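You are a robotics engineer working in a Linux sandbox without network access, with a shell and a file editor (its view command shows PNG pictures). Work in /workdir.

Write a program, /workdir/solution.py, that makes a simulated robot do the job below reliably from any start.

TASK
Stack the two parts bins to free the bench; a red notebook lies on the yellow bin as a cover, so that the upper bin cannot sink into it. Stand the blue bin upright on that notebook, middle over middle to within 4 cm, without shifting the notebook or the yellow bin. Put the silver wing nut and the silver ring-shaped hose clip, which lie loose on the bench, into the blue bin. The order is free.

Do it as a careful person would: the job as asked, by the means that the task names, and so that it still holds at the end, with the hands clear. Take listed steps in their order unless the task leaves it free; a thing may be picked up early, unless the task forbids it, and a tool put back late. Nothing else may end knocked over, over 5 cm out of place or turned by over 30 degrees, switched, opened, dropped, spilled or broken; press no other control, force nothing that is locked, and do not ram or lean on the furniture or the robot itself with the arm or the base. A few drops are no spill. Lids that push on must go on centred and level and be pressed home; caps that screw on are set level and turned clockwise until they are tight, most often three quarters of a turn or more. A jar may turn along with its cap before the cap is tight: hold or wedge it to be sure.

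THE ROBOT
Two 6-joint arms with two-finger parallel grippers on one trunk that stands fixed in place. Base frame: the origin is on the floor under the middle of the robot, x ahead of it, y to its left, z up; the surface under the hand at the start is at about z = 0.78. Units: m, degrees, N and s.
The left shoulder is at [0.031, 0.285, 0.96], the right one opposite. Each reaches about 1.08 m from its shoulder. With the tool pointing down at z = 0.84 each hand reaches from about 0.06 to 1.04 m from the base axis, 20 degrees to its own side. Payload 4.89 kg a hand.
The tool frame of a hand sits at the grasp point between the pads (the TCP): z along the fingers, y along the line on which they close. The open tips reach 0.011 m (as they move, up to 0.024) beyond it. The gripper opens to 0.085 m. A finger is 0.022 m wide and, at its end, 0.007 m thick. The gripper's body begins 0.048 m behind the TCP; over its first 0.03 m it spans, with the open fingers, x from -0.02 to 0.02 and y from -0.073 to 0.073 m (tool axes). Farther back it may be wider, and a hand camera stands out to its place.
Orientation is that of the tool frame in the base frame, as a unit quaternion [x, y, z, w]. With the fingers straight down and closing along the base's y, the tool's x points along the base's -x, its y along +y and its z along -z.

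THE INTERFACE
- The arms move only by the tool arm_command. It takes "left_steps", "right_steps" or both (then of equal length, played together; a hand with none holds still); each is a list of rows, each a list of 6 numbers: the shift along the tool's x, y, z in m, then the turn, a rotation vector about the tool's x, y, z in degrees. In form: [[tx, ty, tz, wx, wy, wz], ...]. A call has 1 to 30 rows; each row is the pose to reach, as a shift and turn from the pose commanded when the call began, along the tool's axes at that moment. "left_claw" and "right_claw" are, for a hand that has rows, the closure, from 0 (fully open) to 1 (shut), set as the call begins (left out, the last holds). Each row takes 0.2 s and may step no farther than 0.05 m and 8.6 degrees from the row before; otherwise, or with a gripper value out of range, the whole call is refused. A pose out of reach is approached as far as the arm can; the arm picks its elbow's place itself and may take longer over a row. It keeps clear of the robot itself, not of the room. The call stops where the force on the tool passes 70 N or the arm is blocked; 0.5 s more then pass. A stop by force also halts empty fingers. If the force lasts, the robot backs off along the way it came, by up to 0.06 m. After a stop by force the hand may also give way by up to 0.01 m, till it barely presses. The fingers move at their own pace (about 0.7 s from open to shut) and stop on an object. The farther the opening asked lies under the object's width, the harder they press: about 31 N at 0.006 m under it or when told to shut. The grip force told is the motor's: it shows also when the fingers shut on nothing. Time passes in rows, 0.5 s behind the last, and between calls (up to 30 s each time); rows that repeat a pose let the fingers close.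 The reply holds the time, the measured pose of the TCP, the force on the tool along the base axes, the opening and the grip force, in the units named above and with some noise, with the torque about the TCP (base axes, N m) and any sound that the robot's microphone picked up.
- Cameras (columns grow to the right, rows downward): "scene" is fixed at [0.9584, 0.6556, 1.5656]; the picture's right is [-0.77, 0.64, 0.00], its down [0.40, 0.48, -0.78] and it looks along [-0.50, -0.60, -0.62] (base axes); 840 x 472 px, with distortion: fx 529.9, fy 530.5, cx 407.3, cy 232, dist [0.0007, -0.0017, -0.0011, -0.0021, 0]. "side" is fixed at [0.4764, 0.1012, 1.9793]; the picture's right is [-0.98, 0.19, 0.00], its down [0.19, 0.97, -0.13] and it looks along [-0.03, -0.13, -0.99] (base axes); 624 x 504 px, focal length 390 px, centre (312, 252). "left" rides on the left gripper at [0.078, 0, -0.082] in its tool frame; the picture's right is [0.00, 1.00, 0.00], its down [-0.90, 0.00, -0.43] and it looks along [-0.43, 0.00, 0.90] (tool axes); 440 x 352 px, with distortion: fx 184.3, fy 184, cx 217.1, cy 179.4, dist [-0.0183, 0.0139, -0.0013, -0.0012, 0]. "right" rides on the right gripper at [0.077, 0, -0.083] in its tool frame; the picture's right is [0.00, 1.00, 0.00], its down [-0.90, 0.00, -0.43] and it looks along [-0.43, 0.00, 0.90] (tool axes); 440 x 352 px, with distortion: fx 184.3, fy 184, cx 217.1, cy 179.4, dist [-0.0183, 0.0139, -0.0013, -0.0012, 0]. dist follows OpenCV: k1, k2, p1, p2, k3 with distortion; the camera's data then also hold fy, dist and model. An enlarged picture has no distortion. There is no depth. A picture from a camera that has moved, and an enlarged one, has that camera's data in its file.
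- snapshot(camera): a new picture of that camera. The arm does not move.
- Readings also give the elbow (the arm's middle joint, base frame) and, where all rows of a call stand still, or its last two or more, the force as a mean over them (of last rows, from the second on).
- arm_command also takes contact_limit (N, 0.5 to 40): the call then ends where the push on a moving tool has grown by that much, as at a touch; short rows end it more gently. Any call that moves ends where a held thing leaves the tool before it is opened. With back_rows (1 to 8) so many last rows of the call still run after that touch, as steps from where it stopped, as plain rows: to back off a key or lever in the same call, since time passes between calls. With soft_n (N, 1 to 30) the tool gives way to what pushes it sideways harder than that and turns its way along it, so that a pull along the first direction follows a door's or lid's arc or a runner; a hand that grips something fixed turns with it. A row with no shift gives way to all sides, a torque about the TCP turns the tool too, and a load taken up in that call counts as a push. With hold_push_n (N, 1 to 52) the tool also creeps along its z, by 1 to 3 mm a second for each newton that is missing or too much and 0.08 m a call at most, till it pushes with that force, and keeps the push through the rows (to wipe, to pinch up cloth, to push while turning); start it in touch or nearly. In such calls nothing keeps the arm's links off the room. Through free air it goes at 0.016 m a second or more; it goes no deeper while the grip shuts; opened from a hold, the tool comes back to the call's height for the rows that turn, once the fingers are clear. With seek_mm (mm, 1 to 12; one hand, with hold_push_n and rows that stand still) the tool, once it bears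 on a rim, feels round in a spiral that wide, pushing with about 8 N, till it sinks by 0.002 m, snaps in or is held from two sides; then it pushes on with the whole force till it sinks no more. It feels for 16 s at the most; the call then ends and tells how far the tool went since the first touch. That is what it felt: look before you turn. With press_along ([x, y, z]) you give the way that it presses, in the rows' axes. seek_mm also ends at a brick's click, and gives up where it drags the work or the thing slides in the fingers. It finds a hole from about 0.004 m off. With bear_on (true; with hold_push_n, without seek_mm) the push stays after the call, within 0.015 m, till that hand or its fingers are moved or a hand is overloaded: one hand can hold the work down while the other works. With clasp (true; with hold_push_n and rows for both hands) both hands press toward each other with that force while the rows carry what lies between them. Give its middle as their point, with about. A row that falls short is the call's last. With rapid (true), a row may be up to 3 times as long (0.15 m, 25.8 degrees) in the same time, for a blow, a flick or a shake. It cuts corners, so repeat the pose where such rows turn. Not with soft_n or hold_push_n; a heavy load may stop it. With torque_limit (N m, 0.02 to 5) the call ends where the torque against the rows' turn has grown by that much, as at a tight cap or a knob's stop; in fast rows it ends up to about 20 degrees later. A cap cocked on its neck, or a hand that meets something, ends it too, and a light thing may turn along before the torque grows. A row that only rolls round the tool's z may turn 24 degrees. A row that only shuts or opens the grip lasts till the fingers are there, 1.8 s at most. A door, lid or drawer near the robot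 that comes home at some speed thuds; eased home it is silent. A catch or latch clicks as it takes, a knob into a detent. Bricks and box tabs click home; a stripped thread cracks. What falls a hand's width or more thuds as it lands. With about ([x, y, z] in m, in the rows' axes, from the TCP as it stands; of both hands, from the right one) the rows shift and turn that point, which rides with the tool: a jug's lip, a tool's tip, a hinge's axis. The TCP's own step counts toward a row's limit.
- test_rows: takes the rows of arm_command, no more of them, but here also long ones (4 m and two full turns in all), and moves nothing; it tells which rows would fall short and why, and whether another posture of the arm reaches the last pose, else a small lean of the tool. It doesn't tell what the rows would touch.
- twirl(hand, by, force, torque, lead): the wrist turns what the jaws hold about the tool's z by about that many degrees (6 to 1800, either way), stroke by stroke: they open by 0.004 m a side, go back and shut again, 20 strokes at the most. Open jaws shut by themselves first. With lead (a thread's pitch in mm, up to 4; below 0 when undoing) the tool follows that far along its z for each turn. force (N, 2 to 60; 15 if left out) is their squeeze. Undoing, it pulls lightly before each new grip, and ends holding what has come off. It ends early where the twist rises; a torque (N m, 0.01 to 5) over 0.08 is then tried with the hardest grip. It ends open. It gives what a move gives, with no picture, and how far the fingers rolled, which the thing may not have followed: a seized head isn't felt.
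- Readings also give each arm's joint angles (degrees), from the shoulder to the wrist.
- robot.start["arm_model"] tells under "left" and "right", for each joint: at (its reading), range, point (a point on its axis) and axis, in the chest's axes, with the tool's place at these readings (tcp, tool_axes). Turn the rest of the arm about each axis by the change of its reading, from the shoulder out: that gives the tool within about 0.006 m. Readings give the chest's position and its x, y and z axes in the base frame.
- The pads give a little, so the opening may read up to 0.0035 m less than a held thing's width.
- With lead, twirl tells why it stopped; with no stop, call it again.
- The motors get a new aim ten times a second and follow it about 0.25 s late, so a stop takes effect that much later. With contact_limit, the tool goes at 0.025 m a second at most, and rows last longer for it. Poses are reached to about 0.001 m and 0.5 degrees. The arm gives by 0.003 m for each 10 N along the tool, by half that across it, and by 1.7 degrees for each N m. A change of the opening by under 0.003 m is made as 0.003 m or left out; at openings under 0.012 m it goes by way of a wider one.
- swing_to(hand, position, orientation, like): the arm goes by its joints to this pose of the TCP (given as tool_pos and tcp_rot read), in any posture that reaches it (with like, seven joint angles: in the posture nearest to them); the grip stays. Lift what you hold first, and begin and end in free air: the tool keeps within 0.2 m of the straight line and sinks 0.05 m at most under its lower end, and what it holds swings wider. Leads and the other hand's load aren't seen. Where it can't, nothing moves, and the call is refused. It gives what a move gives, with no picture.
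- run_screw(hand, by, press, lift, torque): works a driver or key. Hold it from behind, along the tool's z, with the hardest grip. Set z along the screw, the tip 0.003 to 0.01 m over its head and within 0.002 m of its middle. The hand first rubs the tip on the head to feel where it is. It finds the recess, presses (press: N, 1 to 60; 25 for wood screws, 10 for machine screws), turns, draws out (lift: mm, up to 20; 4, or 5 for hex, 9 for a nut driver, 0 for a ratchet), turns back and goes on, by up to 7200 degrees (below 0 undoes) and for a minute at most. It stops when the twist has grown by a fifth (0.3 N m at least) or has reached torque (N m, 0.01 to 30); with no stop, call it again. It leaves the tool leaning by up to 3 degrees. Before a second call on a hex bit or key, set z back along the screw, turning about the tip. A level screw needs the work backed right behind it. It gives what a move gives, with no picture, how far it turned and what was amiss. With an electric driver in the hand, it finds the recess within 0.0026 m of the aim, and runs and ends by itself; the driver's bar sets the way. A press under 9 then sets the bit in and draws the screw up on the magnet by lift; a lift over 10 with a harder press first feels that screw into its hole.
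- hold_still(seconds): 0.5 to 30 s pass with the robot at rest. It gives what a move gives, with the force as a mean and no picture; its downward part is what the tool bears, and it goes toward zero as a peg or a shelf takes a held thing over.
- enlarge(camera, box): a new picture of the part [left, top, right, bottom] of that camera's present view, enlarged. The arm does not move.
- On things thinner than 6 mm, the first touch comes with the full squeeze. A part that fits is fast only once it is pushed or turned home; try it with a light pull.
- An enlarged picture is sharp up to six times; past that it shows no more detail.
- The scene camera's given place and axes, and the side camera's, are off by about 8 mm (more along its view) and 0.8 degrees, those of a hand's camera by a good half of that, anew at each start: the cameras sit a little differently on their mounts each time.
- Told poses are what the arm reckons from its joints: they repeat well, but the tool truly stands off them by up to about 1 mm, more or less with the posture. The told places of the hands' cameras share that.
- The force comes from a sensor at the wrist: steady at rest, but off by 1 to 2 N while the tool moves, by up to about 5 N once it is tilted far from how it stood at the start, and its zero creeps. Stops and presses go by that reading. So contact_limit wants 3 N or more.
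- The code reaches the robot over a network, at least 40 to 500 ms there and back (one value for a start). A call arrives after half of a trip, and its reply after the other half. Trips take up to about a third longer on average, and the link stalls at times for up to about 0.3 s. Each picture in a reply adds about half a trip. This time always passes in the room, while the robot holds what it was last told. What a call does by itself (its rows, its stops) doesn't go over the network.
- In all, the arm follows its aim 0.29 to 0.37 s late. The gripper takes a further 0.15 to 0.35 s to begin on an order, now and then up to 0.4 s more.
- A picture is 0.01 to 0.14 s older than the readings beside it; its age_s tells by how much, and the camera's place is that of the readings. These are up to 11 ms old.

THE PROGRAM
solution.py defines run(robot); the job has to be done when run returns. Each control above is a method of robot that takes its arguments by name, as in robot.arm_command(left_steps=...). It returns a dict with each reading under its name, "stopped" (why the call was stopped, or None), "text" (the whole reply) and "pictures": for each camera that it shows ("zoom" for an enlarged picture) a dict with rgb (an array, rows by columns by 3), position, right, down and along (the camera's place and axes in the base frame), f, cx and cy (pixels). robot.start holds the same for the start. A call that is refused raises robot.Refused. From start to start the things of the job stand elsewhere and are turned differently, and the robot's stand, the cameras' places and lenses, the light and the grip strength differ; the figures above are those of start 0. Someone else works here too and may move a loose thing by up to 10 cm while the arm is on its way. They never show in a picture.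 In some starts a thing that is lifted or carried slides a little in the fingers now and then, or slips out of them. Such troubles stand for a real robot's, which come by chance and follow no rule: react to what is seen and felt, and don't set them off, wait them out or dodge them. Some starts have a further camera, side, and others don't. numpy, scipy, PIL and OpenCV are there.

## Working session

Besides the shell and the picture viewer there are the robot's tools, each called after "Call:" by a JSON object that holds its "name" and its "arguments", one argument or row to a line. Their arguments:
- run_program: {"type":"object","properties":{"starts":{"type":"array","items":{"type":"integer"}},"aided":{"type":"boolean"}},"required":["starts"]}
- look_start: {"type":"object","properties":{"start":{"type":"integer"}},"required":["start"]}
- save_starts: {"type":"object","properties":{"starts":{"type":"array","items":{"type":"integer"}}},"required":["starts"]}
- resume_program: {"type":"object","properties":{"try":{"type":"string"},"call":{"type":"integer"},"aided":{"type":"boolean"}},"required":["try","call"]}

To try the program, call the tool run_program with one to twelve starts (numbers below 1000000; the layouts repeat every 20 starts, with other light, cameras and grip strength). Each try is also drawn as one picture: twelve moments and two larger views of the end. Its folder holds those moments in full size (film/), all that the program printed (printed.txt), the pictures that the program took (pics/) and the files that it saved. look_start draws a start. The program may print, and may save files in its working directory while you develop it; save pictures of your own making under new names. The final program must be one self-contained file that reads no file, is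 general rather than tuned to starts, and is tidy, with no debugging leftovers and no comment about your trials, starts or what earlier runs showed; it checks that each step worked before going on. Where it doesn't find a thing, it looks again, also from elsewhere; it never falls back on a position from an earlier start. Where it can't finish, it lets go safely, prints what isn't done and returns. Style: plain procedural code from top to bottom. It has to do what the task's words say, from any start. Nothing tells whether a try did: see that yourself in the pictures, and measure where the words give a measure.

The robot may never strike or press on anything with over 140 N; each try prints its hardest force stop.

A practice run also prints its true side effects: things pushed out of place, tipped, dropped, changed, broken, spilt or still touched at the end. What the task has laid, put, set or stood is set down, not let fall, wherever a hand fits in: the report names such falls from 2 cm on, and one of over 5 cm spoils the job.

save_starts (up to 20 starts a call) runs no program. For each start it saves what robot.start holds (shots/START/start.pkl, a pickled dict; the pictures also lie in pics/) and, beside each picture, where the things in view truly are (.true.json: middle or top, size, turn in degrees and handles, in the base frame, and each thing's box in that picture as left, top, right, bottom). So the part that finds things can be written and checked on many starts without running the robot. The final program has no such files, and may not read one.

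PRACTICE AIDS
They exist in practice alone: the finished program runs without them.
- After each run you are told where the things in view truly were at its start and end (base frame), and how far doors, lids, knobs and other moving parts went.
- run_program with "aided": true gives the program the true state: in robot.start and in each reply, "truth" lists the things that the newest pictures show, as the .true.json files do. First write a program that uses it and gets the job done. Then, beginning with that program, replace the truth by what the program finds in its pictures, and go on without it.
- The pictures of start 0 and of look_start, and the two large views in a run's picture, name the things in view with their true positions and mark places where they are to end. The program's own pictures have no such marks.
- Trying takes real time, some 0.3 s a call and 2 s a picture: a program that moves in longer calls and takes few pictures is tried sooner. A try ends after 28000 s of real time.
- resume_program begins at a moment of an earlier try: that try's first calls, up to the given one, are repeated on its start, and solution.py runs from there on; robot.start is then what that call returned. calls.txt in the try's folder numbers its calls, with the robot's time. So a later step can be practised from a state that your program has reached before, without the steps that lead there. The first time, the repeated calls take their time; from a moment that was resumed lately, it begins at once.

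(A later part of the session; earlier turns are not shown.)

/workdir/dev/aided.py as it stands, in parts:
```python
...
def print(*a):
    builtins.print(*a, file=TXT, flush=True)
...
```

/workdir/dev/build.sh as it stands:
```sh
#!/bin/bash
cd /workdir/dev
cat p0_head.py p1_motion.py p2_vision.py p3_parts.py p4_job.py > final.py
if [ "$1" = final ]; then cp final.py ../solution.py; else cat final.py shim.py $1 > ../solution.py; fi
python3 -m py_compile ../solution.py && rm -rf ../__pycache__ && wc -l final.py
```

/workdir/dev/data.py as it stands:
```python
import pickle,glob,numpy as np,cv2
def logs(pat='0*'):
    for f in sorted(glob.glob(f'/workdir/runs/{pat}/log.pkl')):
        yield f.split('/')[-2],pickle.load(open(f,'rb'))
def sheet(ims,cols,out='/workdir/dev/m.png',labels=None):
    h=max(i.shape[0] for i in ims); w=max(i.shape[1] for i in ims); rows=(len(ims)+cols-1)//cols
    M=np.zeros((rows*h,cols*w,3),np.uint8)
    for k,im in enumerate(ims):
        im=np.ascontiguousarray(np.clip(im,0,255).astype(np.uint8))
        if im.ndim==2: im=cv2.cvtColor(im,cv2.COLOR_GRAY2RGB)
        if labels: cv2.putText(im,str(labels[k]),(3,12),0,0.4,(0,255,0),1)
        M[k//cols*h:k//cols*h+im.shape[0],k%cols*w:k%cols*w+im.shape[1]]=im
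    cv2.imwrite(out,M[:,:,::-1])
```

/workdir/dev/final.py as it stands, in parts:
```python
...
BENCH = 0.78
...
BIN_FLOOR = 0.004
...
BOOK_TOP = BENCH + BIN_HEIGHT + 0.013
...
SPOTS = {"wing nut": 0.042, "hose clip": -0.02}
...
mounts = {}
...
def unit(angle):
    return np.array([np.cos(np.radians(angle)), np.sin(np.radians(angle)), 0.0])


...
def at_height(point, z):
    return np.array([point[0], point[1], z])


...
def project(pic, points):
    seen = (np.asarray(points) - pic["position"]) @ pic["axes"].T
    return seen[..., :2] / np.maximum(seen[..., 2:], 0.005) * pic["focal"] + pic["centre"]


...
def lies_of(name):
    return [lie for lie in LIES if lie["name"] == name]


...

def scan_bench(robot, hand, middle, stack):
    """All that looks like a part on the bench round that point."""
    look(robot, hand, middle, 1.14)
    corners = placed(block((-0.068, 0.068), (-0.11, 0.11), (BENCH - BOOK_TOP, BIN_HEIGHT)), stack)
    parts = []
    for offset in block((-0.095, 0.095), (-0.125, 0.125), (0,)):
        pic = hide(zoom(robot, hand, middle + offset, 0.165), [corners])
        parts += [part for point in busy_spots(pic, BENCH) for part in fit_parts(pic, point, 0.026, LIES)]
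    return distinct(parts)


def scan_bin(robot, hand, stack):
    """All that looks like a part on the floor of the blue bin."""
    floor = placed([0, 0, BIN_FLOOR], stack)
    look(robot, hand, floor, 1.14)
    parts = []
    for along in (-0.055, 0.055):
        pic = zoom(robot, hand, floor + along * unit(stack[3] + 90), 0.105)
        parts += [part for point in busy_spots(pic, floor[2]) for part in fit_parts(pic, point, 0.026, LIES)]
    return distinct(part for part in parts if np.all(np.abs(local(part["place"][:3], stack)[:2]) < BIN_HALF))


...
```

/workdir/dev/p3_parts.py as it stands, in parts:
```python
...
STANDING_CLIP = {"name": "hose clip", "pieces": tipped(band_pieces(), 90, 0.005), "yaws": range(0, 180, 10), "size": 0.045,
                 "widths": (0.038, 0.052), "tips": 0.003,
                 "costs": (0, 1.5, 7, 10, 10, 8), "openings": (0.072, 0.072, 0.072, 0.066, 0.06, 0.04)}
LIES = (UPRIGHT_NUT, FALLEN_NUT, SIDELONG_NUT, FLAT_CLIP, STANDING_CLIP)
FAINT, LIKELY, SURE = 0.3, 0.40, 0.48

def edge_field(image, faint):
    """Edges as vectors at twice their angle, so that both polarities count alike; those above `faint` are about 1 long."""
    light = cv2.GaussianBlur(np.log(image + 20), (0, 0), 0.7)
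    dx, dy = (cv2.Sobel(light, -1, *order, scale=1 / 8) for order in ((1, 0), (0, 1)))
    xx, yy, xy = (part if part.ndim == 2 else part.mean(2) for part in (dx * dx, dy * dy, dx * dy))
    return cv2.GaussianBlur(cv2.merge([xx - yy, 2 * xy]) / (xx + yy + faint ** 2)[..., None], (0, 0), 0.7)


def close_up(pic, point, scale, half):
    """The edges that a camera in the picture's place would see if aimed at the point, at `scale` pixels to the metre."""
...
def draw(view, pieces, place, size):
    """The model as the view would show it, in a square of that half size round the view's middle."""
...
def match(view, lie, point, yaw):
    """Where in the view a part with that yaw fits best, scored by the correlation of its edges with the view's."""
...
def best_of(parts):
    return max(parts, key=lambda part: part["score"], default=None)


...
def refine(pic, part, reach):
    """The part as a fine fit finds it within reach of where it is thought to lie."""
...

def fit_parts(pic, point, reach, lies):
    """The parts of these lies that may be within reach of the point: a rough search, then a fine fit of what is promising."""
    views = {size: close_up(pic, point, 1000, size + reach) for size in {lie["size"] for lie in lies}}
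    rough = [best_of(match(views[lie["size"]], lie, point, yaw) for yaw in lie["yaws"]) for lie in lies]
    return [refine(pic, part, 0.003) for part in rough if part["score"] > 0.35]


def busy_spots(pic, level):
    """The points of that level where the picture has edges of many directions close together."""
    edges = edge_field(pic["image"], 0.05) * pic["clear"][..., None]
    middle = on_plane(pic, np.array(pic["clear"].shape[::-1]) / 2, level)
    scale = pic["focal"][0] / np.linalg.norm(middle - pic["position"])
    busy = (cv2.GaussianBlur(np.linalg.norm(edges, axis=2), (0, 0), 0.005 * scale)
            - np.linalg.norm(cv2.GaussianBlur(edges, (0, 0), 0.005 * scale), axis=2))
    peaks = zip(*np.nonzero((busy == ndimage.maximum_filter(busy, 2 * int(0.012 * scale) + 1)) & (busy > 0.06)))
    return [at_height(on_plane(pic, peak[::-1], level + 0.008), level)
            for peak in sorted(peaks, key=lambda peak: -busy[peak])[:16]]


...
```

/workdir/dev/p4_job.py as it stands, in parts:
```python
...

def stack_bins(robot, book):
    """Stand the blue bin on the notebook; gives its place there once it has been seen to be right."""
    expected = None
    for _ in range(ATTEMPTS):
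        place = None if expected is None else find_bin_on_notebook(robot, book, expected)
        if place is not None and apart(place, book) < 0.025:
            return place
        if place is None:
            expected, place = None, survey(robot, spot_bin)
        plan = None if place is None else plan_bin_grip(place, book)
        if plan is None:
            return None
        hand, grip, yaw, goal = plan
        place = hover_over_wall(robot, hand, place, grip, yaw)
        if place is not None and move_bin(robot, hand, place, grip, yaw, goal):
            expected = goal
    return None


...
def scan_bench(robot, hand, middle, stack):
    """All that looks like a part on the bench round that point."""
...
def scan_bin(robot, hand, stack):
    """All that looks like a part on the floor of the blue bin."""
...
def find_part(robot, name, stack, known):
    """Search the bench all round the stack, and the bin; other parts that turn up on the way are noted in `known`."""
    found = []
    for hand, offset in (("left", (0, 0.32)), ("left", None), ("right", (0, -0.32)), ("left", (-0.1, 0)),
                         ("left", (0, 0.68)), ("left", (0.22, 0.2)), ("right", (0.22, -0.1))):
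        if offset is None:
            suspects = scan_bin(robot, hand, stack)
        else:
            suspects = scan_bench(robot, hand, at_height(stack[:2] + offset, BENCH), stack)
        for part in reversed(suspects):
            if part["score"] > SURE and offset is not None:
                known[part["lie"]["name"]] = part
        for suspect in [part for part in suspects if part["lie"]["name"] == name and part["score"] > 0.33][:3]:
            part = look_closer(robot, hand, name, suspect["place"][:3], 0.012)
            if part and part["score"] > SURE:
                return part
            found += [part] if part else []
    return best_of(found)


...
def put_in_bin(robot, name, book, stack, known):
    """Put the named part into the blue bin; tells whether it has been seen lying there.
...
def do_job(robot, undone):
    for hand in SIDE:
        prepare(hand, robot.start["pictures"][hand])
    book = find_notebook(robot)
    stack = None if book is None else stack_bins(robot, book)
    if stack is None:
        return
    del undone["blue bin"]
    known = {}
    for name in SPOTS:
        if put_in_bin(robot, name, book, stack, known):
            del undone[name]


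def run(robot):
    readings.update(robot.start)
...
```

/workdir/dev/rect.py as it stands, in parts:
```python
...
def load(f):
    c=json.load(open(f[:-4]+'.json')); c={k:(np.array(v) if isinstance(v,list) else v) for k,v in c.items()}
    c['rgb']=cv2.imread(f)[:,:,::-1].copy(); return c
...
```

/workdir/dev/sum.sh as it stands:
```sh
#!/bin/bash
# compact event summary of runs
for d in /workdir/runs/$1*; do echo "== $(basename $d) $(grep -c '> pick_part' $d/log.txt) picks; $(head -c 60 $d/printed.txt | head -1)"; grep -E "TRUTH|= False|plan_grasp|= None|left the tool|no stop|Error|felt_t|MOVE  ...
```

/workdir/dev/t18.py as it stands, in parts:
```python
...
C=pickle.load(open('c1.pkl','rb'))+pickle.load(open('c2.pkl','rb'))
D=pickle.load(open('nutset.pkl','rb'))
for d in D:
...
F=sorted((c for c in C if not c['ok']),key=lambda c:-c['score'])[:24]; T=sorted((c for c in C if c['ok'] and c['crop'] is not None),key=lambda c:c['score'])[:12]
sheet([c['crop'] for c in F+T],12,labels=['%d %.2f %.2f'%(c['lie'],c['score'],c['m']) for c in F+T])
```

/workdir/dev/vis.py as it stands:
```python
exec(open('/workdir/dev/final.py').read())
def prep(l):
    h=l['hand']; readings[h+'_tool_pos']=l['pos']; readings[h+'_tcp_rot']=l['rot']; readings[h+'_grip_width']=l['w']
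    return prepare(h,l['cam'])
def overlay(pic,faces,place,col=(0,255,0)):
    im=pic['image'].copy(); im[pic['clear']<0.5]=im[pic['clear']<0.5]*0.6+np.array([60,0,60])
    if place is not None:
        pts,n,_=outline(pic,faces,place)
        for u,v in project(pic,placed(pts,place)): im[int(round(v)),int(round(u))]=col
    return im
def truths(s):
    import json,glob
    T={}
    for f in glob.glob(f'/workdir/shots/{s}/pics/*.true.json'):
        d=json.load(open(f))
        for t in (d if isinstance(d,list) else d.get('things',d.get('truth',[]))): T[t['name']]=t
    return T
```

```bash
cd /workdir/dev && cat > t22.py <<'EOF'
from data import *
exec(open('vis.py').read())
C=pickle.load(open('c1.pkl','rb'))+pickle.load(open('c2.pkl','rb'))
D=pickle.load(open('nutset.pkl','rb'))
for d in D:
    k={0:0,114:1,90:2}[d['tilt']]; r=refine(d['pic'],dict(lie=LIES[k],place=d['place']),0.003)
    if r['score']>0.3: C.append(dict(name=d['name'],tag=d['tag'][0],lie=k,place=r['place'],score=r['score'],ok=True,view=close_up(d['pic'],r['place'][:3],2200,0.031),crop=None,tilt=d['tilt']))
def feats(c):
    view,lie=c['view'],LIES[c['lie']]; size=int(view['centre'][0])
    drawn=draw(view,lie['pieces'],c['place'],size)
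    E=edge_field(drawn,0.04); V=view['edges']
    dot=(E*V).sum(2); own=(E*E).sum(2); en=view['energy']
    ys,xs=np.nonzero(own>0.02); 
    d=project(view,c['place'][:3]+0.01*unit(c['place'][3]))-project(view,c['place'][:3])
    s=xs*d[0]+ys*d[1]; q=np.quantile(s,[0.27,0.73])
    ends=[dot[ys,xs][m].sum()/own[ys,xs][m].sum() for m in (s<q[0],s>q[1])]
    dist=ndimage.distance_transform_edt(drawn>250)/2200
    ring=(dist>0.004)&(dist<0.012)
    return dict(ends=min(ends),iso=np.sqrt(en)[ring].mean(),cover=dot.sum()/own.sum())
for c in C: c.update(feats(c))
for nm,sel in (('nut',lambda c:c['lie']<3),('flat',lambda c:c['lie']==3),('stand',lambda c:c['lie']==4)):
    for lab,f in (('score',lambda c:c['score']),('ends.3',lambda c:.7*c['score']+.3*c['ends']),('min',lambda c:min(c['score'],.3+c['ends'])),('iso.3',lambda c:c['score']-.3*c['iso']),('iso.6',lambda c:c['score']-.6*c['iso']),('both',lambda c:min(c['score'],.3+c['ends'])-.3*c['iso'])):
        T=sorted(f(c) for c in C if sel(c) and c['ok']); F=sorted((f(c) for c in C if sel(c) and not c['ok'] and c['tag']=='scan_bench'),reverse=True); G=sorted((f(c) for c in C if sel(c) and not c['ok'] and c['tag']=='scan_bin'),reverse=True)
        print(nm,lab,len(T),np.round(T[:8],2),'med',round(np.median(T),2),'| F',np.round(F[:8],2),'| bin',np.round(G[:3],2))
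F=sorted((c for c in C if not c['ok']),key=lambda c:-c['score'])[:36]; T=sorted((c for c in C if c['ok'] and c['crop'] is not None),key=lambda c:c['score'])[:12]
sheet([c['crop'] for c in F+T],12,labels=['%d %.2f %.2f'%(c['lie'],c['score'],c['ends']) for c in F+T])
EOF
python3 t22.py
```

```text
nut score 114 [0.24 0.43 0.43 0.44 0.44 0.45 0.45 0.45] med 0.61 | F [0.52 0.51 0.51 0.47 0.45 0.44 0.43 0.42] | bin [0.37 0.37 0.35]
nut ends.3 114 [0.17 0.4  0.41 0.42 0.42 0.42 0.43 0.44] med 0.56 | F [0.44 0.41 0.41 0.4  0.39 0.39 0.39 0.39] | bin [0.35 0.34 0.31]
nut min 114 [0.24 0.37 0.4  0.42 0.43 0.43 0.44 0.44] med 0.6 | F [0.43 0.42 0.4  0.4  0.4  0.39 0.39 0.39] | bin [0.37 0.37 0.35]
nut iso.3 114 [0.24 0.36 0.37 0.39 0.41 0.42 0.42 0.43] med 0.58 | F [0.46 0.45 0.45 0.42 0.41 0.4  0.39 0.36] | bin [0.24 0.24 0.23]
nut iso.6 114 [0.24 0.29 0.3  0.36 0.38 0.39 0.39 0.39] med 0.55 | F [0.41 0.39 0.39 0.39 0.36 0.36 0.35 0.34] | bin [0.17 0.17 0.16]
nut both 114 [0.24 0.34 0.36 0.36 0.37 0.39 0.4  0.41] med 0.56 | F [0.36 0.35 0.35 0.34 0.34 0.34 0.34 0.34] | bin [0.24 0.24 0.23]
flat score 40 [0.37 0.45 0.49 0.49 0.5  0.5  0.51 0.52] med 0.64 | F [0.39 0.37 0.37 0.37 0.36 0.35 0.34 0.34] | bin []
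flat ends.3 40 [0.3  0.35 0.35 0.36 0.38 0.39 0.39 0.4 ] med 0.64 | F [0.31 0.29 0.29 0.29 0.28 0.28 0.28 0.28] | bin []
flat min 40 [0.31 0.32 0.37 0.38 0.4  0.4  0.4  0.44] med 0.64 | F [0.37 0.37 0.36 0.35 0.34 0.34 0.34 0.34] | bin []
flat iso.3 40 [0.34 0.41 0.44 0.44 0.45 0.46 0.47 0.48] med 0.58 | F [0.31 0.3  0.3  0.3  0.3  0.29 0.29 0.29] | bin []
flat iso.6 40 [0.32 0.37 0.38 0.4  0.41 0.41 0.42 0.43] med 0.53 | F [0.3  0.29 0.29 0.29 0.29 0.28 0.28 0.28] | bin []
flat both 40 [0.27 0.27 0.34 0.36 0.37 0.37 0.37 0.4 ] med 0.58 | F [0.31 0.3  0.3  0.3  0.3  0.29 0.29 0.29] | bin []
stand score 3 [0.42 0.48 0.51] med 0.48 | F [0.53 0.53 0.52 0.52 0.52 0.52 0.51 0.51] | bin [0.43 0.42 0.37]
stand ends.3 3 [0.32 0.43 0.49] med 0.43 | F [0.52 0.52 0.49 0.48 0.48 0.47 0.47 0.47] | bin [0.36 0.35 0.34]
stand min 3 [0.39 0.48 0.51] med 0.48 | F [0.53 0.52 0.52 0.52 0.52 0.51 0.51 0.51] | bin [0.43 0.42 0.37]
stand iso.3 3 [0.4  0.46 0.49] med 0.46 | F [0.52 0.5  0.5  0.5  0.5  0.5  0.5  0.49] | bin [0.39 0.37 0.3 ]
stand iso.6 3 [0.39 0.44 0.47] med 0.44 | F [0.5  0.5  0.49 0.48 0.48 0.48 0.48 0.48] | bin [0.34 0.32 0.26]
stand both 3 [0.38 0.46 0.49] med 0.46 | F [0.5  0.5  0.5  0.5  0.5  0.5  0.49 0.49] | bin [0.39 0.37 0.3 ]
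```

View /workdir/dev/m.png

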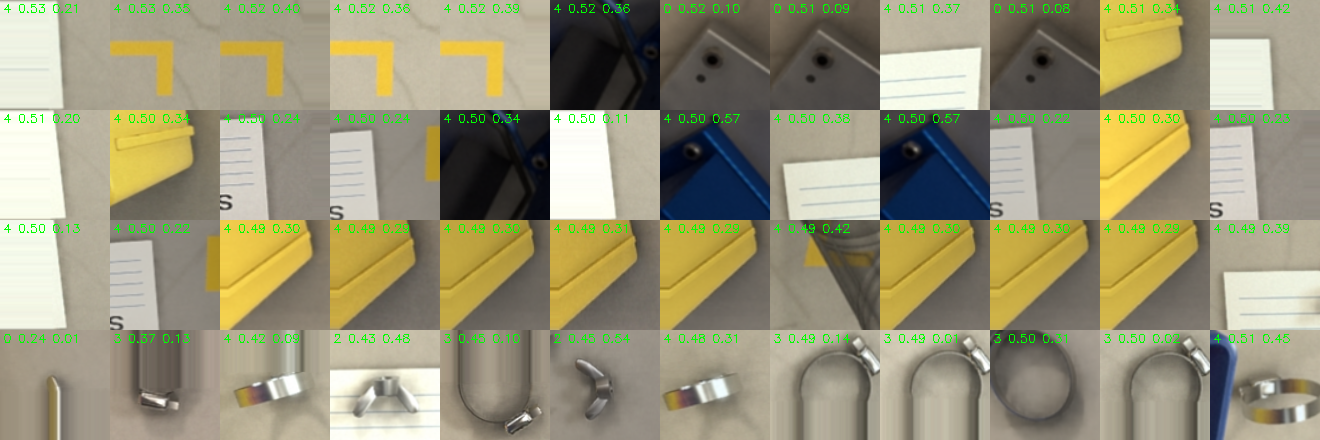

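```bash
cd /workdir/dev && python3 - <<'EOF'
s=open('p3_parts.py').read()
s=s.replace('''    views = {size: close_up(pic, point, 1000, size + reach) for size in {lie["size"] for lie in lies}}
    rough = [best_of(match(views[lie["size"]], lie, point, yaw) for yaw in lie["yaws"]) for lie in lies]
    return [refine(pic, part, 0.003) for part in rough if part["score"] > 0.35]''','''    parts = []
    for lie in lies:
        view = close_up(pic, point, 1000, lie["size"] + reach)
        rough = best_of(match(view, lie, point, yaw) for yaw in lie["yaws"]
                        if lie is not STANDING_CLIP or abs(view["axes"][2] @ unit(yaw + 90)) > 0.33)
        if rough and rough["score"] > 0.35:
            parts.append(refine(pic, rough, 0.003))
    return parts''')
open('p3_parts.py','w').write(s)
EOF
./build.sh && (python3 t17.py c1.pkl '009*' '010*' '011*' & python3 t17.py c2.pkl '014*' '015*' '013*'; wait); python3 t22.py
```

```text
1001 final.py
84 381 37 230.8096568584442
91 457 38 247.40773916244507
nut score 114 [0.24 0.43 0.43 0.44 0.44 0.45 0.45 0.45] med 0.61 | F [0.52 0.51 0.51 0.47 0.45 0.45 0.44 0.43] | bin [0.37 0.37 0.35]
nut ends.3 114 [0.17 0.4  0.41 0.42 0.42 0.42 0.43 0.44] med 0.56 | F [0.45 0.44 0.41 0.41 0.39 0.39 0.39 0.39] | bin [0.39 0.37 0.35]
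nut min 114 [0.24 0.37 0.4  0.42 0.43 0.43 0.44 0.44] med 0.6 | F [0.45 0.43 0.42 0.42 0.41 0.41 0.41 0.4 ] | bin [0.37 0.37 0.35]
nut iso.3 114 [0.24 0.36 0.37 0.39 0.41 0.42 0.42 0.43] med 0.58 | F [0.46 0.45 0.45 0.42 0.41 0.4  0.39 0.36] | bin [0.26 0.26 0.25]
nut iso.6 114 [0.24 0.29 0.3  0.36 0.38 0.39 0.39 0.39] med 0.55 | F [0.41 0.39 0.39 0.39 0.36 0.36 0.35 0.34] | bin [0.23 0.22 0.22]
nut both 114 [0.24 0.34 0.36 0.36 0.37 0.39 0.4  0.41] med 0.56 | F [0.36 0.36 0.35 0.35 0.35 0.35 0.35 0.35] | bin [0.26 0.26 0.25]
flat score 40 [0.37 0.45 0.49 0.49 0.5  0.5  0.51 0.52] med 0.64 | F [0.39 0.37 0.37 0.37 0.36 0.35 0.34 0.34] | bin [0.28]
flat ends.3 40 [0.3  0.35 0.35 0.36 0.38 0.39 0.39 0.4 ] med 0.64 | F [0.31 0.3  0.29 0.29 0.29 0.29 0.29 0.28] | bin [0.28]
flat min 40 [0.31 0.32 0.37 0.38 0.4  0.4  0.4  0.44] med 0.64 | F [0.37 0.37 0.36 0.35 0.34 0.34 0.34 0.34] | bin [0.28]
flat iso.3 40 [0.34 0.41 0.44 0.44 0.45 0.46 0.47 0.48] med 0.58 | F [0.31 0.3  0.3  0.3  0.3  0.3  0.29 0.29] | bin [0.16]
flat iso.6 40 [0.32 0.37 0.38 0.4  0.41 0.41 0.42 0.43] med 0.53 | F [0.3  0.29 0.29 0.29 0.29 0.28 0.28 0.28] | bin [0.04]
flat both 40 [0.27 0.27 0.34 0.36 0.37 0.37 0.37 0.4 ] med 0.58 | F [0.31 0.3  0.3  0.3  0.3  0.3  0.29 0.29] | bin [0.16]
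stand score 1 [0.51] med 0.51 | F [0.48 0.47 0.46 0.45 0.45 0.45 0.45 0.45] | bin [0.33 0.32]
stand ends.3 1 [0.49] med 0.49 | F [0.4  0.39 0.37 0.36 0.35 0.35 0.35 0.34] | bin [0.29 0.28]
stand min 1 [0.51] med 0.51 | F [0.48 0.47 0.45 0.45 0.43 0.42 0.39 0.39] | bin [0.33 0.32]
stand iso.3 1 [0.49] med 0.49 | F [0.44 0.44 0.42 0.4  0.4  0.39 0.39 0.39] | bin [0.3  0.28]
stand iso.6 1 [0.47] med 0.47 | F [0.4  0.4  0.38 0.36 0.34 0.34 0.33 0.33] | bin [0.26 0.24]
stand both 1 [0.49] med 0.49 | F [0.44 0.44 0.42 0.4  0.37 0.37 0.34 0.34] | bin [0.3  0.28]
```

View /workdir/dev/m.png

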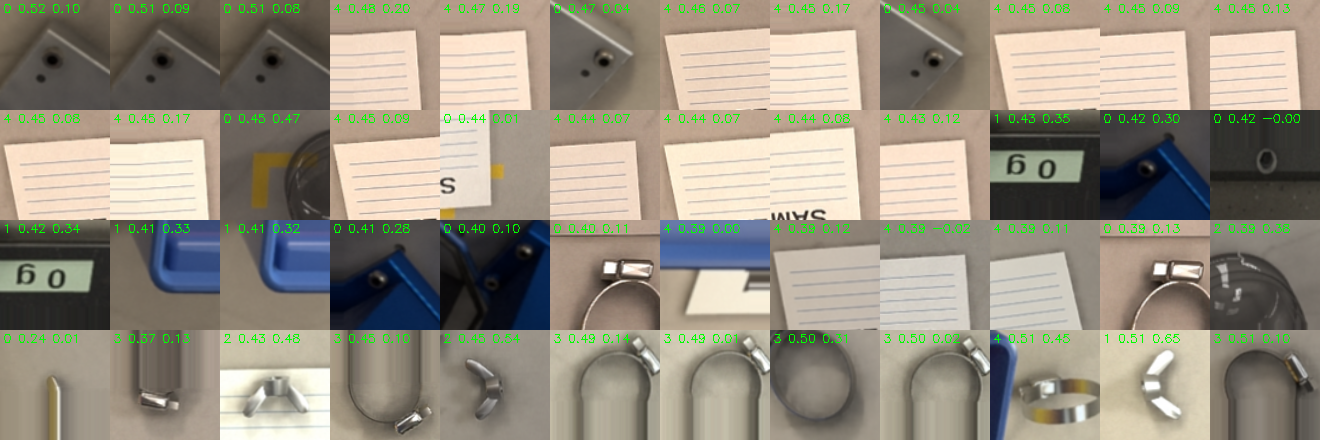

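```bash
cd /workdir/dev && cat >> t22.py <<'EOF'
print()
for a,b in ((0.3,0.3),(0.3,0.5),(0.4,0.3),(0.2,0.3),(0.4,0.5),(0.25,0.4)):
  f=lambda c:(1-a)*c['score']+a*c['ends']-b*c['iso']
  for nm,sel in (('nut',lambda c:c['lie']<3),('stand',lambda c:c['lie']==4)):
    T=sorted(f(c) for c in C if sel(c) and c['ok']); F=sorted((f(c) for c in C if sel(c) and not c['ok']),reverse=True)
    print(a,b,nm,np.round(T[:12],2),'med',round(np.median(T),2),'| F',np.round(F[:10],2))
f=lambda c:.7*c['score']+.3*c['ends']-.3*c['iso']
for c in sorted((c for c in C if c['ok'] and c['lie']<3),key=f)[:14]: print(c['name'],c['tag'],c['lie'],np.round([f(c),c['score'],c['ends'],c['iso']],2))
EOF
python3 t22.py | tail -27
```

```text
0.3 0.3 nut [0.17 0.37 0.37 0.38 0.38 0.39 0.39 0.39 0.4  0.4  0.41 0.43] med 0.52 | F [0.38 0.37 0.37 0.36 0.36 0.36 0.36 0.36 0.35 0.35]
0.3 0.3 stand [0.47] med 0.47 | F [0.36 0.35 0.33 0.32 0.3  0.3  0.29 0.29 0.28 0.28]
0.3 0.5 nut [0.17 0.33 0.33 0.35 0.35 0.36 0.37 0.37 0.38 0.38 0.38 0.4 ] med 0.5 | F [0.35 0.35 0.35 0.34 0.34 0.34 0.33 0.33 0.33 0.33]
0.3 0.5 stand [0.46] med 0.46 | F [0.33 0.32 0.31 0.29 0.26 0.26 0.25 0.25 0.25 0.24]
0.4 0.3 nut [0.14 0.32 0.34 0.35 0.35 0.35 0.36 0.36 0.37 0.38 0.38 0.39] med 0.51 | F [0.4  0.37 0.37 0.37 0.37 0.37 0.36 0.36 0.36 0.36]
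0.4 0.3 stand [0.47] med 0.47 | F [0.33 0.32 0.3  0.3  0.29 0.28 0.28 0.27 0.27 0.27]
0.2 0.3 nut [0.19 0.37 0.37 0.41 0.42 0.42 0.42 0.43 0.43 0.44 0.44 0.44] med 0.54 | F [0.37 0.37 0.37 0.36 0.36 0.36 0.36 0.36 0.36 0.36]
0.2 0.3 stand [0.48] med 0.48 | F [0.39 0.38 0.36 0.35 0.33 0.32 0.32 0.31 0.31 0.31]
0.4 0.5 nut [0.14 0.3  0.31 0.33 0.33 0.33 0.33 0.34 0.34 0.34 0.34 0.36] med 0.48 | F [0.37 0.36 0.36 0.35 0.35 0.34 0.34 0.34 0.34 0.34]
0.4 0.5 stand [0.45] med 0.45 | F [0.31 0.3  0.28 0.26 0.26 0.24 0.24 0.23 0.23 0.23]
0.25 0.4 nut [0.18 0.35 0.35 0.38 0.38 0.39 0.4  0.4  0.41 0.41 0.41 0.41] med 0.52 | F [0.35 0.35 0.35 0.35 0.35 0.35 0.34 0.34 0.34 0.34]
0.25 0.4 stand [0.47] med 0.47 | F [0.36 0.35 0.33 0.32 0.29 0.29 0.29 0.28 0.28 0.27]
014_start13 scan_bench 0 [0.17 0.24 0.01 0.01]
010_start4 pick_part 0 [0.37 0.55 0.07 0.11]
010_start6 find_part 2 [0.37 0.44 0.46 0.23]
010_start6 scan_bench 2 [0.38 0.43 0.48 0.23]
010_start4 pick_part 0 [0.38 0.56 0.1  0.13]
010_start7 pick_part 0 [0.39 0.52 0.14 0.07]
010_start3 pick_part 0 [0.39 0.52 0.25 0.17]
010_start3 pick_part 0 [0.39 0.55 0.17 0.14]
010_start7 pick_part 0 [0.4  0.54 0.12 0.07]
010_start7 pick_part 0 [0.4  0.54 0.14 0.09]
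010_start3 pick_part 0 [0.41 0.56 0.19 0.14]
014_start13 find_part 2 [0.43 0.43 0.54 0.1 ]
010_start12 pick_part 0 [0.43 0.59 0.23 0.17]
010_start3 scan_bench 0 [0.45 0.57 0.27 0.11]
```

```bash
cd /workdir/dev && python3 - <<'EOF'
s=open('p3_parts.py').read()
old=s[s.index('def fit_parts'):s.index('def busy_spots')]
new='''def vetted(pic, part):
    """The part with a score that also asks for both of its ends to show, and for plain ground round it."""
    lie, place = part["lie"], part["place"]
    view = close_up(pic, place[:3], 2200, lie["size"] + 0.007)
    drawn = draw(view, lie["pieces"], place, view["centre"][0])
    edges = edge_field(drawn, 0.04)
    own, met = (edges ** 2).sum(2), (edges * view["edges"]).sum(2)
    lengthwise = project(view, place[:3] + 0.01 * unit(place[3])) - view["centre"]
    along = np.argwhere(own > 0.02)[:, ::-1] @ lengthwise
    ends = min(met[own > 0.02][end].sum() / own[own > 0.02][end].sum()
               for end in (along < np.quantile(along, 0.27), along > np.quantile(along, 0.73)))
    around = np.abs(ndimage.distance_transform_edt(drawn > 250) / view["scale"] - 0.008) < 0.004
    return dict(part, score=0.75 * part["score"] + 0.25 * ends - 0.3 * np.sqrt(view["energy"][around]).mean())


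def fit_parts(pic, point, reach, lies):
    """The parts of these lies that may be within reach of the point: a rough search, then a fine fit of what is promising.

    Seen edge on, a standing clip looks like any straight edge, so it counts only where its ring is seen open.
    """
    parts = []
    for lie in lies:
        view = close_up(pic, point, 1000, lie["size"] + reach)
        rough = best_of(match(view, lie, point, yaw) for yaw in lie["yaws"]
                        if lie is not STANDING_CLIP or abs(view["axes"][2] @ unit(yaw + 90)) > 0.33)
        if rough and rough["score"] > 0.35:
            parts.append(vetted(pic, refine(pic, rough, 0.003)))
    return parts


'''
s=s.replace(old,new).replace('FAINT, LIKELY, SURE = 0.3, 0.40, 0.48','FAINT, LIKELY, SURE = 0.3, 0.36, 0.42')
open('p3_parts.py','w').write(s)
EOF
./build.sh; cat > t23.py <<'EOF'
# look_closer pictures re-scored
from data import *
exec(open('vis.py').read())
for name,L in list(logs('015*'))+list(logs('010*'))+list(logs('014*')):
    mounts.clear(); out=[]
    for l in L:
        if 'dist' in l['cam'] and l['w']<0.084: continue
        pic=prep(l)
        if 'dist' in l['cam'] or l['tag'].split('/')[-1] not in('put_in_bin','find_part'): continue
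        for n in SPOTS:
            t=l['truth'].get(n)
            if not t: continue
            z=BENCH if t['centre'][2]<0.85 else BOOK_TOP+BIN_FLOOR; pt=at_height(t['centre'],z)
            if np.abs(project(pic,pt)-[220,176]).max()>70 or t['centre'][2]<0.7: continue
            r=best_of(fit_parts(pic,pt,0.012,lies_of(n)))
            out.append('%s%s:%.2f'%(n[0],'B' if z>0.8 else '',r['score'] if r else 0)+('(%d)'%t['tilt'] if t['tilt'] else ''))
    print(name,*out)
EOF
python3 t23.py
```

```text
1019 final.py
015_start12
015_start3
015_start5
015_start6
015_start7
015_start9
010_start1
010_start12
010_start2
010_start3
010_start4
010_start5
010_start6
010_start7
014_start13
```

```bash
cd /workdir/dev && sed -i "s/not in('put_in_bin','find_part')/not in('look_closer',)/" t23.py && python3 t23.py
```

```text
015_start12 w:0.51 wB:0.60 hB:0.75(3)
015_start3 w:0.50 wB:0.63 hB:0.72
015_start5 w:0.51 wB:0.61 hB:0.75
015_start6 w:0.60 w:0.56(114) wB:0.53(114)
015_start7 w:0.56 w:0.52 w:0.54 wB:0.63 hB:0.72(3)
015_start9 w:0.50 w:0.55 wB:0.65 hB:0.74
010_start1 w:0.55 w:0.57 w:0.48 wB:0.64 h:0.49 h:0.51 hB:0.71
010_start12 w:0.51 w:0.53 w:0.52 w:0.54 w:0.54 w:0.53 w:0.50 w:0.48 w:0.54 w:0.52 w:0.44 w:0.54 w:0.51 w:0.43 w:0.54 w:0.52 w:0.44 h:0.61 h:0.50 hB:0.75
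010_start2 w:0.54 w:0.52 w:0.47 wB:0.73 h:0.48 h:0.57 h:0.45 h:0.46 h:0.57 h:0.59 h:0.65 h:0.60 h:0.57(175) h:0.59(175) h:0.60(175) hB:0.73(175)
010_start3 w:0.52 w:0.42 w:0.26 w:0.51 w:0.41 w:0.41 w:0.50 w:0.42 w:0.39 w:0.50 w:0.40 w:0.43 w:0.50 w:0.41 w:0.40 w:0.50 w:0.42 w:0.42 w:0.50 w:0.41 w:0.41 h:0.58 h:0.53 hB:0.71
010_start4 w:0.55 w:0.39 w:0.54 w:0.40 w:0.54 w:0.40 w:0.54 w:0.41 w:0.41 wB:0.60 h:0.58 h:0.59 hB:0.73
010_start5
010_start6 w:0.59 w:0.50 w:0.53 w:0.48(114) w:0.49(114) w:0.51(114) w:0.53(90) w:0.54(90) w:0.53(90) h:0.58 w:0.54(90) h:0.58 w:0.52(90) h:0.60 h:0.52 hB:0.75
010_start7 w:0.57 w:0.51 w:0.53 w:0.42 w:0.41 w:0.50 w:0.42 w:0.39 w:0.51 w:0.44 w:0.38 w:0.51 w:0.47 w:0.43 w:0.50 w:0.45 w:0.42 w:0.52 w:0.43 w:0.42 h:0.53 h:0.50 hB:0.71(4)
014_start13 w:0.51 h:0.72 h:0.70 w:0.53(114) h:0.61(175) h:0.60(3) w:0.42(90) w:0.56(114)
```

```bash
cd /workdir/dev && python3 - <<'EOF'
s=open('p4_job.py').read()
s=s.replace('''    for hand, offset in (("left", (0, 0.32)), ("left", None), ("right", (0, -0.32)), ("left", (-0.1, 0)),
                         ("left", (0, 0.68)), ("left", (0.22, 0.2)), ("right", (0.22, -0.1))):
        if offset is None:
            suspects = scan_bin(robot, hand, stack)
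        else:
            suspects = scan_bench(robot, hand, at_height(stack[:2] + offset, BENCH), stack)
''','''    for offset in ((0, 0.32), None, (-0.13, 0.1), (0.13, 0.48), (0, -0.32), (0.2, 0.14), (-0.15, 0.52), (0, 0.75),
                   (-0.13, -0.1), (0.2, -0.2)):
        hand = "right" if offset and offset[1] < 0 else "left"
        if offset is None:
            suspects = scan_bin(robot, hand, stack)
        else:
            suspects = scan_bench(robot, hand, at_height(stack[:2] + offset, BENCH), stack)
''')
s=s.replace('part["score"] > 0.33][:3]','part["score"] > FAINT][:3]')
s=s.replace('''def stack_bins(robot, book):
    """Stand the blue bin on the notebook; gives its place there once it has been seen to be right."""
    expected = None
''','''def stack_bins(robot, book, expected=None):
    """Stand the blue bin on the notebook, unless it is there as expected; gives its place once it is seen to be right."""
''')
s=s.replace('''    del undone["blue bin"]
    known = {}
    for name in SPOTS:
        if put_in_bin(robot, name, book, stack, known):
            del undone[name]
''','''    known = {}
    for name in SPOTS:
        if put_in_bin(robot, name, book, stack, known):
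            del undone[name]
    if stack_bins(robot, book, stack) is not None:
        del undone["blue bin"]
''')
open('p4_job.py','w').write(s)
EOF
./build.sh
```

```text
1020 final.py
```

Call:
{"name": "run_program", "arguments": {
  "starts": [6,8,10,11],
  "aided": true
}}

```text
start 6: the program ran to its end; ended at 381 s after 192 calls; force stops 0; side effects: none; picture: runs/016_start6/film.png
truly, at the start (base frame, m): bin of washers middle [0.649, -0.537, 0.842], turned -98.0 degrees; notebook middle [0.68, -0.05, 0.911], turned -90.0 degrees; wing nut middle [0.539, 0.094, 0.79], turned -100.0 degrees; hose clip middle [0.682, 0.342, 0.786], turned -139.0 degrees; washer middle [0.559, -0.469, 0.785], turned -111.0 degrees; washer middle [0.556, -0.493, 0.785], turned 92.0 degrees; washer middle [0.579, -0.484, 0.785], turned -148.0 degrees; washer middle [0.573, -0.51, 0.785], turned 59.0 degrees; washer middle [0.596, -0.501, 0.785], turned -45.0 degrees; washer middle [0.552, -0.522, 0.785], turned -35.0 degrees; washer middle [0.593, -0.525, 0.785], turned -161.0 degrees; washer middle [0.571, -0.537, 0.785], turned 52.0 degrees; washer middle [0.549, -0.546, 0.785], turned 133.0 degrees; washer middle [0.568, -0.562, 0.785], turned -128.0 degrees; washer middle [0.545, -0.572, 0.785], turned 8.0 degrees; washer middle [0.579, -0.584, 0.785], turned 28.0 degrees
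truly, at the end (base frame, m): bin of washers middle [0.683, -0.057, 0.98], turned -90.0 degrees; notebook middle [0.68, -0.05, 0.911], turned -90.0 degrees; wing nut middle [0.727, -0.058, 0.931], turned -180.0 degrees; hose clip middle [0.662, -0.059, 0.928], turned -64.0 degrees
truly, parts that move: clamp lever turns from 0 (shut) to 75 (open) degrees: 0 at the start, 0 to 0 on the way, 0 at the end; front hold-down finger turns from 0 (shut) to 80 (open) degrees: 0 at the start, 0 to 0 on the way, 0 at the end; black star knob turns from 0 (shut) to 270 (open) degrees: 0 at the start, 0 to 0 on the way, 0 at the end; front probe tip slides from 0 (shut) to 4 (open) mm: 3.2 at the start, 3.2 to 3.2 on the way, 3.2 at the end; brass thumb screw turns from 0 (shut) to 360 (open) degrees: 0 at the start, 0 to 0 on the way, 0 at the end; bench scale tare button slides from 0 (shut) to 2 (open) mm: -0 at the start, -0 to -0 on the way, -0 at the end
Done: the blue bin stands on the notebook, with the wing nut and the hose clip in it.

start 8: the program ran to its end; ended at 174 s after 97 calls; force stops 0; side effects: none; picture: runs/016_start8/film.png
truly, at the start (base frame, m): bin of washers middle [0.544, -0.51, 0.842], turned -122.0 degrees; notebook middle [0.58, 0.0, 0.911], turned -90.0 degrees; wing nut middle [0.651, 0.393, 0.79], turned -72.0 degrees; hose clip middle [0.503, 0.384, 0.786], turned -21.0 degrees
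truly, at the end (base frame, m): bin of washers middle [0.578, -0.005, 0.98], turned -90.0 degrees; notebook middle [0.58, 0.0, 0.911], turned -90.0 degrees; wing nut middle [0.621, -0.004, 0.931], turned 0.0 degrees; hose clip middle [0.552, -0.005, 0.93], turned -89.0 degrees; clamp lever middle [0.824, -0.445, 0.954], turned to 0.0 degrees (shut 0.0, open 75.0)
truly, parts that move: clamp lever turns from 0 (shut) to 75 (open) degrees: 0 at the start, 0 to 0 on the way, 0 at the end; front hold-down finger turns from 0 (shut) to 80 (open) degrees: 0 at the start, 0 to 0 on the way, 0 at the end; front probe tip slides from 0 (shut) to 4 (open) mm: 3.2 at the start, 3.2 to 3.2 on the way, 3.2 at the end; black star knob turns from 0 (shut) to 270 (open) degrees: 0 at the start, 0 to 0 on the way, 0 at the end
Done: the blue bin stands on the notebook, with the wing nut and the hose clip in it.

start 10: the program ran to its end; ended at 199 s after 96 calls; force stops 0; side effects: none; picture: runs/016_start10/film.png
truly, at the start (base frame, m): bin of washers middle [0.598, -0.501, 0.842], turned 70.0 degrees; notebook middle [0.63, 0.0, 0.911], turned -90.0 degrees; wing nut middle [0.567, 0.246, 0.79], turned 66.0 degrees; hose clip middle [0.655, 0.234, 0.786], turned 144.0 degrees
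truly, at the end (base frame, m): bin of washers middle [0.627, -0.005, 0.98], turned 90.0 degrees; notebook middle [0.63, 0.0, 0.911], turned -90.0 degrees; wing nut middle [0.587, -0.005, 0.931], turned -180.0 degrees; hose clip middle [0.639, -0.004, 0.928], turned -89.0 degrees
truly, parts that move: clamp lever turns from 0 (shut) to 75 (open) degrees: 0 at the start, 0 to 0 on the way, 0 at the end; front hold-down finger turns from 0 (shut) to 80 (open) degrees: 0 at the start, 0 to 0 on the way, 0 at the end; black star knob turns from 0 (shut) to 270 (open) degrees: 0 at the start, 0 to 0 on the way, 0 at the end; brass thumb screw turns from 0 (shut) to 360 (open) degrees: 0 at the start, 0 to 0 on the way, 0 at the end
Done: the blue bin stands on the notebook, with the wing nut and the hose clip in it.

start 11: the program ran to its end; ended at 134 s after 56 calls; force stops 0; side effects: none; picture: runs/016_start11/film.png
truly, at the start (base frame, m): bin of washers middle [0.601, -0.416, 0.842], turned -173.0 degrees; notebook middle [0.58, -0.05, 0.911], turned -90.0 degrees; wing nut middle [0.593, 0.372, 0.79], turned -107.0 degrees; hose clip middle [0.475, 0.481, 0.786], turned -58.0 degrees; bin of fixture bolts middle [0.58, -0.05, 0.842], turned -90.0 degrees; washer middle [0.567, -0.321, 0.785], turned 58.0 degrees; washer middle [0.591, -0.318, 0.785], turned -111.0 degrees; bolt middle [0.479, -0.071, 0.793], turned 90.0 degrees; washer middle [0.557, -0.344, 0.785], turned 156.0 degrees; washer middle [0.581, -0.341, 0.785], turned -24.0 degrees; washer middle [0.538, -0.36, 0.785], turned -48.0 degrees; washer middle [0.608, -0.336, 0.785], turned -17.0 degrees; bottle cap middle [0.85, 0.43, 1.0], turned -60.0 degrees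; washer middle [0.599, -0.359, 0.785], turned 123.0 degrees; washer middle [0.635, -0.335, 0.785], turned 136.0 degrees; washer middle [0.623, -0.356, 0.785], turned -120.0 degrees
truly, at the end (base frame, m): bin of washers middle [0.601, -0.416, 0.842], turned -173.0 degrees; notebook middle [0.58, -0.05, 0.911], turned -90.0 degrees; wing nut middle [0.593, 0.372, 0.79], turned -107.0 degrees; hose clip middle [0.475, 0.481, 0.786], turned -58.0 degrees; washer middle [0.538, -0.36, 0.785], turned -48.0 degrees; washer middle [0.557, -0.344, 0.785], turned 156.0 degrees; bottle cap middle [0.85, 0.43, 1.0], turned -60.0 degrees; washer middle [0.581, -0.341, 0.785], turned -24.0 degrees; washer middle [0.599, -0.359, 0.785], turned 123.0 degrees; clamp lever middle [0.824, -0.495, 0.954], turned to 0.0 degrees (shut 0.0, open 75.0)
truly, parts that move: clamp lever turns from 0 (shut) to 75 (open) degrees: 0 at the start, 0 to 0 on the way, 0 at the end; front hold-down finger turns from 0 (shut) to 80 (open) degrees: 0 at the start, 0 to 0 on the way, 0 at the end; black star knob turns from 0 (shut) to 270 (open) degrees: 0 at the start, 0 to 0 on the way, 0 at the end; brass thumb screw turns from 0 (shut) to 360 (open) degrees: 0 at the start, 0 to 0 on the way, 0 at the end; front probe tip slides from 0 (shut) to 4 (open) mm: 3.2 at the start, 3.2 to 3.2 on the way, 3.2 at the end
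Not done: the blue bin has not been seen standing on the middle of the notebook.
Not done: the wing nut has not been seen lying in the blue bin.
Not done: the hose clip has not been seen lying in the blue bin.
```

```bash
cd /workdir/dev && ./sum.sh 016; head -50 ../runs/016_start11/log.txt | cut -c1-220
```

```text
== 016_start10 3 picks; Done: the blue bin stands on the notebook, with the wing nut
 28.9 tq -0.1171| 39.0 tq -0.08104| 53.0 right [ 0.6483 -0.0774 0.795 ] [ 0.648 -0.0772 1.0042] touch w 0.0029| 64.1 TRUTH bin [0.627, -0.005, 0.98] 90.0 0| 67.8 plan ((66 0) 0.034 0)| 108.9 TRUTH wing nut [0.588, -0.008, 1.072] -180.0 0| 125.8 TRUTH wing nut [0.587, -0.005, 0.931] -180.0 0| 125.8 plan ((60 0) 0.066 0)| 133.3 TRUTH hose clip [0.7, 0.216, 0.786] 116.0 0| 134.9 pick_part = False| 139.5 plan ((30 0) 0.066 0)| 175.7 TRUTH hose clip [0.639, -0.007, 1.071] -89.0 1| 192.8 TRUTH hose clip [0.639, -0.004, 0.928] -89.0 0
== 016_start11 0 picks; Not done: the blue bin has not been seen standing on the mid
 23.6 hover_over_wall = None| 33.4 hover_over_wall = None| 42.8 hover_over_wall = None| 52.4 hover_over_wall = None| 61.9 hover_over_wall = None| 71.5 hover_over_wall = None| 81.2 hover_over_wall = None| 90.7 hover_over_wall = None| 100.3 hover_over_wall = None| 109.9 hover_over_wall = None| 119.5 hover_over_wall = None| 129.1 hover_over_wall = None
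== 016_start6 8 picks; Done: the blue bin stands on the notebook, with the wing nut
 32.6 tq 0.02836| 41.5 tq 0.005002| 55.8 right [ 0.6677 -0.1284 0.795 ] [ 0.6668 -0.1293 1.0031] touch w 0.0029| 67.0 TRUTH bin [0.683, -0.057, 0.98] -90.0 0| 70.8 plan ((-99 -10) 0.034 0)| 106.5 left [0.7288 0.1416 0.835 ] [0.6993 0.1425 0.8363] the held thing left the tool w 0.0| 106.5 carry_part = False| 112.0 TRUTH wing nut [0.654, 0.153, 0.79] -23.0 0| 112.0 plan ((-22 0) 0.034 0)| 139.6 left [0.7288 0.1416 0.835 ] [0.7288 0.1419 0.8354] the held thing left the tool w 0.0| 139.6 carry_part = False| 145.2 TRUTH wing nut [0.727, 0.142, 0.79] -1.0 0| 145.2 plan ((0 0) 0.034 0)| 175.0 left [0.7275 0.1421 0.8355] [0.7277 0.1418 0.8355] the held thing left the tool w 0.0| 175.0 carry_part = False| 180.4 TRUTH wing nut [0.728, 0.16, 0.785] -2.0 114| 180.4 plan ((-2 0) 0.044 0)| 211.2 left [0.7288 0.1413 1.088 ] [0.729 0.1409 1.0875] the held thing left the tool w 0.0| 211.2 carry_part = False| 215.3 TRUTH wing nut [0.779, 0.252, 0.79] -148.0 0| 215.3 plan ((32 0) 0.034 0)| 252.1 TRUTH wing nut [0.728, -0.058, 1.072] 180.0 0| 264.2 TRUTH wing nut [0.727, -0.058, 0.931] -180.0 0| 264.2 plan ((-45 0) 0.066 0)
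== 016_start8 3 picks; Done: the blue bin stands on the notebook, with the wing nut
 29.4 tq 0.04144| 37.6 tq -0.1689| 51.6 right [ 0.5654 -0.0768 0.795 ] [ 0.5647 -0.0766 1.0037] touch w 0.0029| 61.6 TRUTH bin [0.578, -0.005, 0.98] -90.0 0| 65.1 plan ((-71 0) 0.034 0)| 98.1 TRUTH wing nut [0.621, -0.005, 1.074] 0.0 0| 108.9 TRUTH wing nut [0.621, -0.004, 0.931] 0.0 0| 108.9 plan ((65 0) 0.066 0)| 125.0 left [0.5567 0.195 0.835 ] [0.5566 0.1951 0.8352] the held thing left the tool w 0.0264| 125.0 carry_part = False| 129.9 TRUTH hose clip [0.555, 0.228, 0.786] -60.0 0| 129.9 plan ((30 0) 0.066 0)| 158.4 TRUTH hose clip [0.551, -0.005, 1.07] -90.0 1| 168.4 TRUTH hose clip [0.552, -0.005, 0.93] -89.0 3
   0.0  > find_notebook
   0.0   > survey .
   4.3    look = (array([ 0.6201, -0.2498,  1.2795]), [3.6, 14.7, 0.0, 52.7, 67.4, 90.0, 3.6])
   4.3     outline score 0.99 err [2.9 2. ]
   4.3    spot_notebook = [ 0.5829 -0.048   0.918  89.2361]
   4.3   survey = [ 0.5829 -0.048   0.918  89.2361]
  11.3   look = (array([ 0.6078, -0.0474,  1.1602]), [29.8, 31.8, 0.0, 46.2, 78.0, 90.0, 29.7])
  11.3    outline score 0.97 err [ 1.9 -3.7]
  11.3   spot_notebook = [ 0.5819 -0.0537  0.918  90.1418]
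  11.3  find_notebook = [ 0.5819 -0.0537  0.918  90.1418]
  11.3  > survey .
  18.6   look = (array([ 0.6204, -0.2497,  1.2792]), [3.7, 14.8, 0.0, 52.7, 67.4, 90.0, 3.7])
  18.6    outline score 0.80 err [-1.6  1.3]
  18.6   spot_bin = [ 0.5994 -0.4147  0.78    5.6981]
  18.6  survey = [ 0.5994 -0.4147  0.78    5.6981]
  18.6  plan_bin_grip = (right [-0.0735 -0.015   0.085 ] -90 [ 0.5819 -0.0537  0.918  90.1418])
  18.6  > hover_over_wall right [ 0.5994 -0.4147  0.78    5.6981] [-0.0735 -0.015   0.085 ]
  23.6   look = (array([ 0.6013, -0.4362,  1.1704]), [-16.0, 4.5, 0.0, 81.4, 86.0, 90.0, 68.3])
  23.6    outline score 0.94 err [ 1.4 -0.9]
  23.6   spot_bin = [  0.6024  -0.4169   0.78   186.9201]
  23.6  hover_over_wall = None
  23.6  > survey .
  28.4   look = (array([ 0.6198, -0.2501,  1.2798]), [3.6, 14.9, 0.0, 52.4, 67.0, 90.0, 3.7])
  28.4    outline score 0.81 err [ 4.7 -3.3]
  28.4   spot_bin = [ 0.6057 -0.4193  0.78    6.7733]
  28.4  survey = [ 0.6057 -0.4193  0.78    6.7733]
  28.4  plan_bin_grip = (right [-0.0735 -0.015   0.085 ] -90 [ 0.5819 -0.0537  0.918  90.1418])
  28.4  > hover_over_wall right [ 0.6057 -0.4193  0.78    6.7733] [-0.0735 -0.015   0.085 ]
  33.4   look = (array([ 0.6086, -0.4407,  1.17  ]), [-16.4, 5.6, 0.0, 80.1, 85.7, 89.7, 66.9])
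  33.4    outline score 0.95 err [ 1. -1.]
  33.4   spot_bin = [  0.602   -0.417    0.78   187.1185]
  33.4  hover_over_wall = None
  33.4  > survey .
  38.0   look = (array([ 0.6197, -0.2499,  1.2794]), [3.8, 14.7, 0.0, 52.7, 67.4, 90.3, 3.6])
  38.0    outline score 0.80 err [ 4.5 -3.3]
  38.0   spot_bin = [ 0.6055 -0.4193  0.78    6.7706]
  38.0  survey = [ 0.6055 -0.4193  0.78    6.7706]
  38.0  plan_bin_grip = (right [-0.0735 -0.015   0.085 ] -90 [ 0.5819 -0.0537  0.918  90.1418])
  38.0  > hover_over_wall right [ 0.6055 -0.4193  0.78    6.7706] [-0.0735 -0.015   0.085 ]
  42.8   look = (array([ 0.6077, -0.4403,  1.1695]), [-16.3, 5.5, 0.0, 80.3, 85.7, 89.8, 66.9])
  42.8    outline score 0.94 err [ 1.1 -1.1]
  42.8   spot_bin = [  0.6021  -0.4171   0.78   187.092 ]
  42.8  hover_over_wall = None
  42.8  > survey .
  47.4   look = (array([ 0.6202, -0.2498,  1.2803]), [3.7, 14.8, 0.0, 52.5, 67.3, 90.2, 3.7])
  47.4    outline score 0.80 err [ 4.2 -3. ]
  47.4   spot_bin = [ 0.6052 -0.419   0.78    6.6741]
  47.4  survey = [ 0.6052 -0.419   0.78    6.6741]
  47.4  plan_bin_grip = (right [-0.0735 -0.015   0.085 ] -90 [ 0.5819 -0.0537  0.918  90.1418])
  47.4  > hover_over_wall right [ 0.6052 -0.419   0.78    6.6741] [-0.0735 -0.015   0.085 ]
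```

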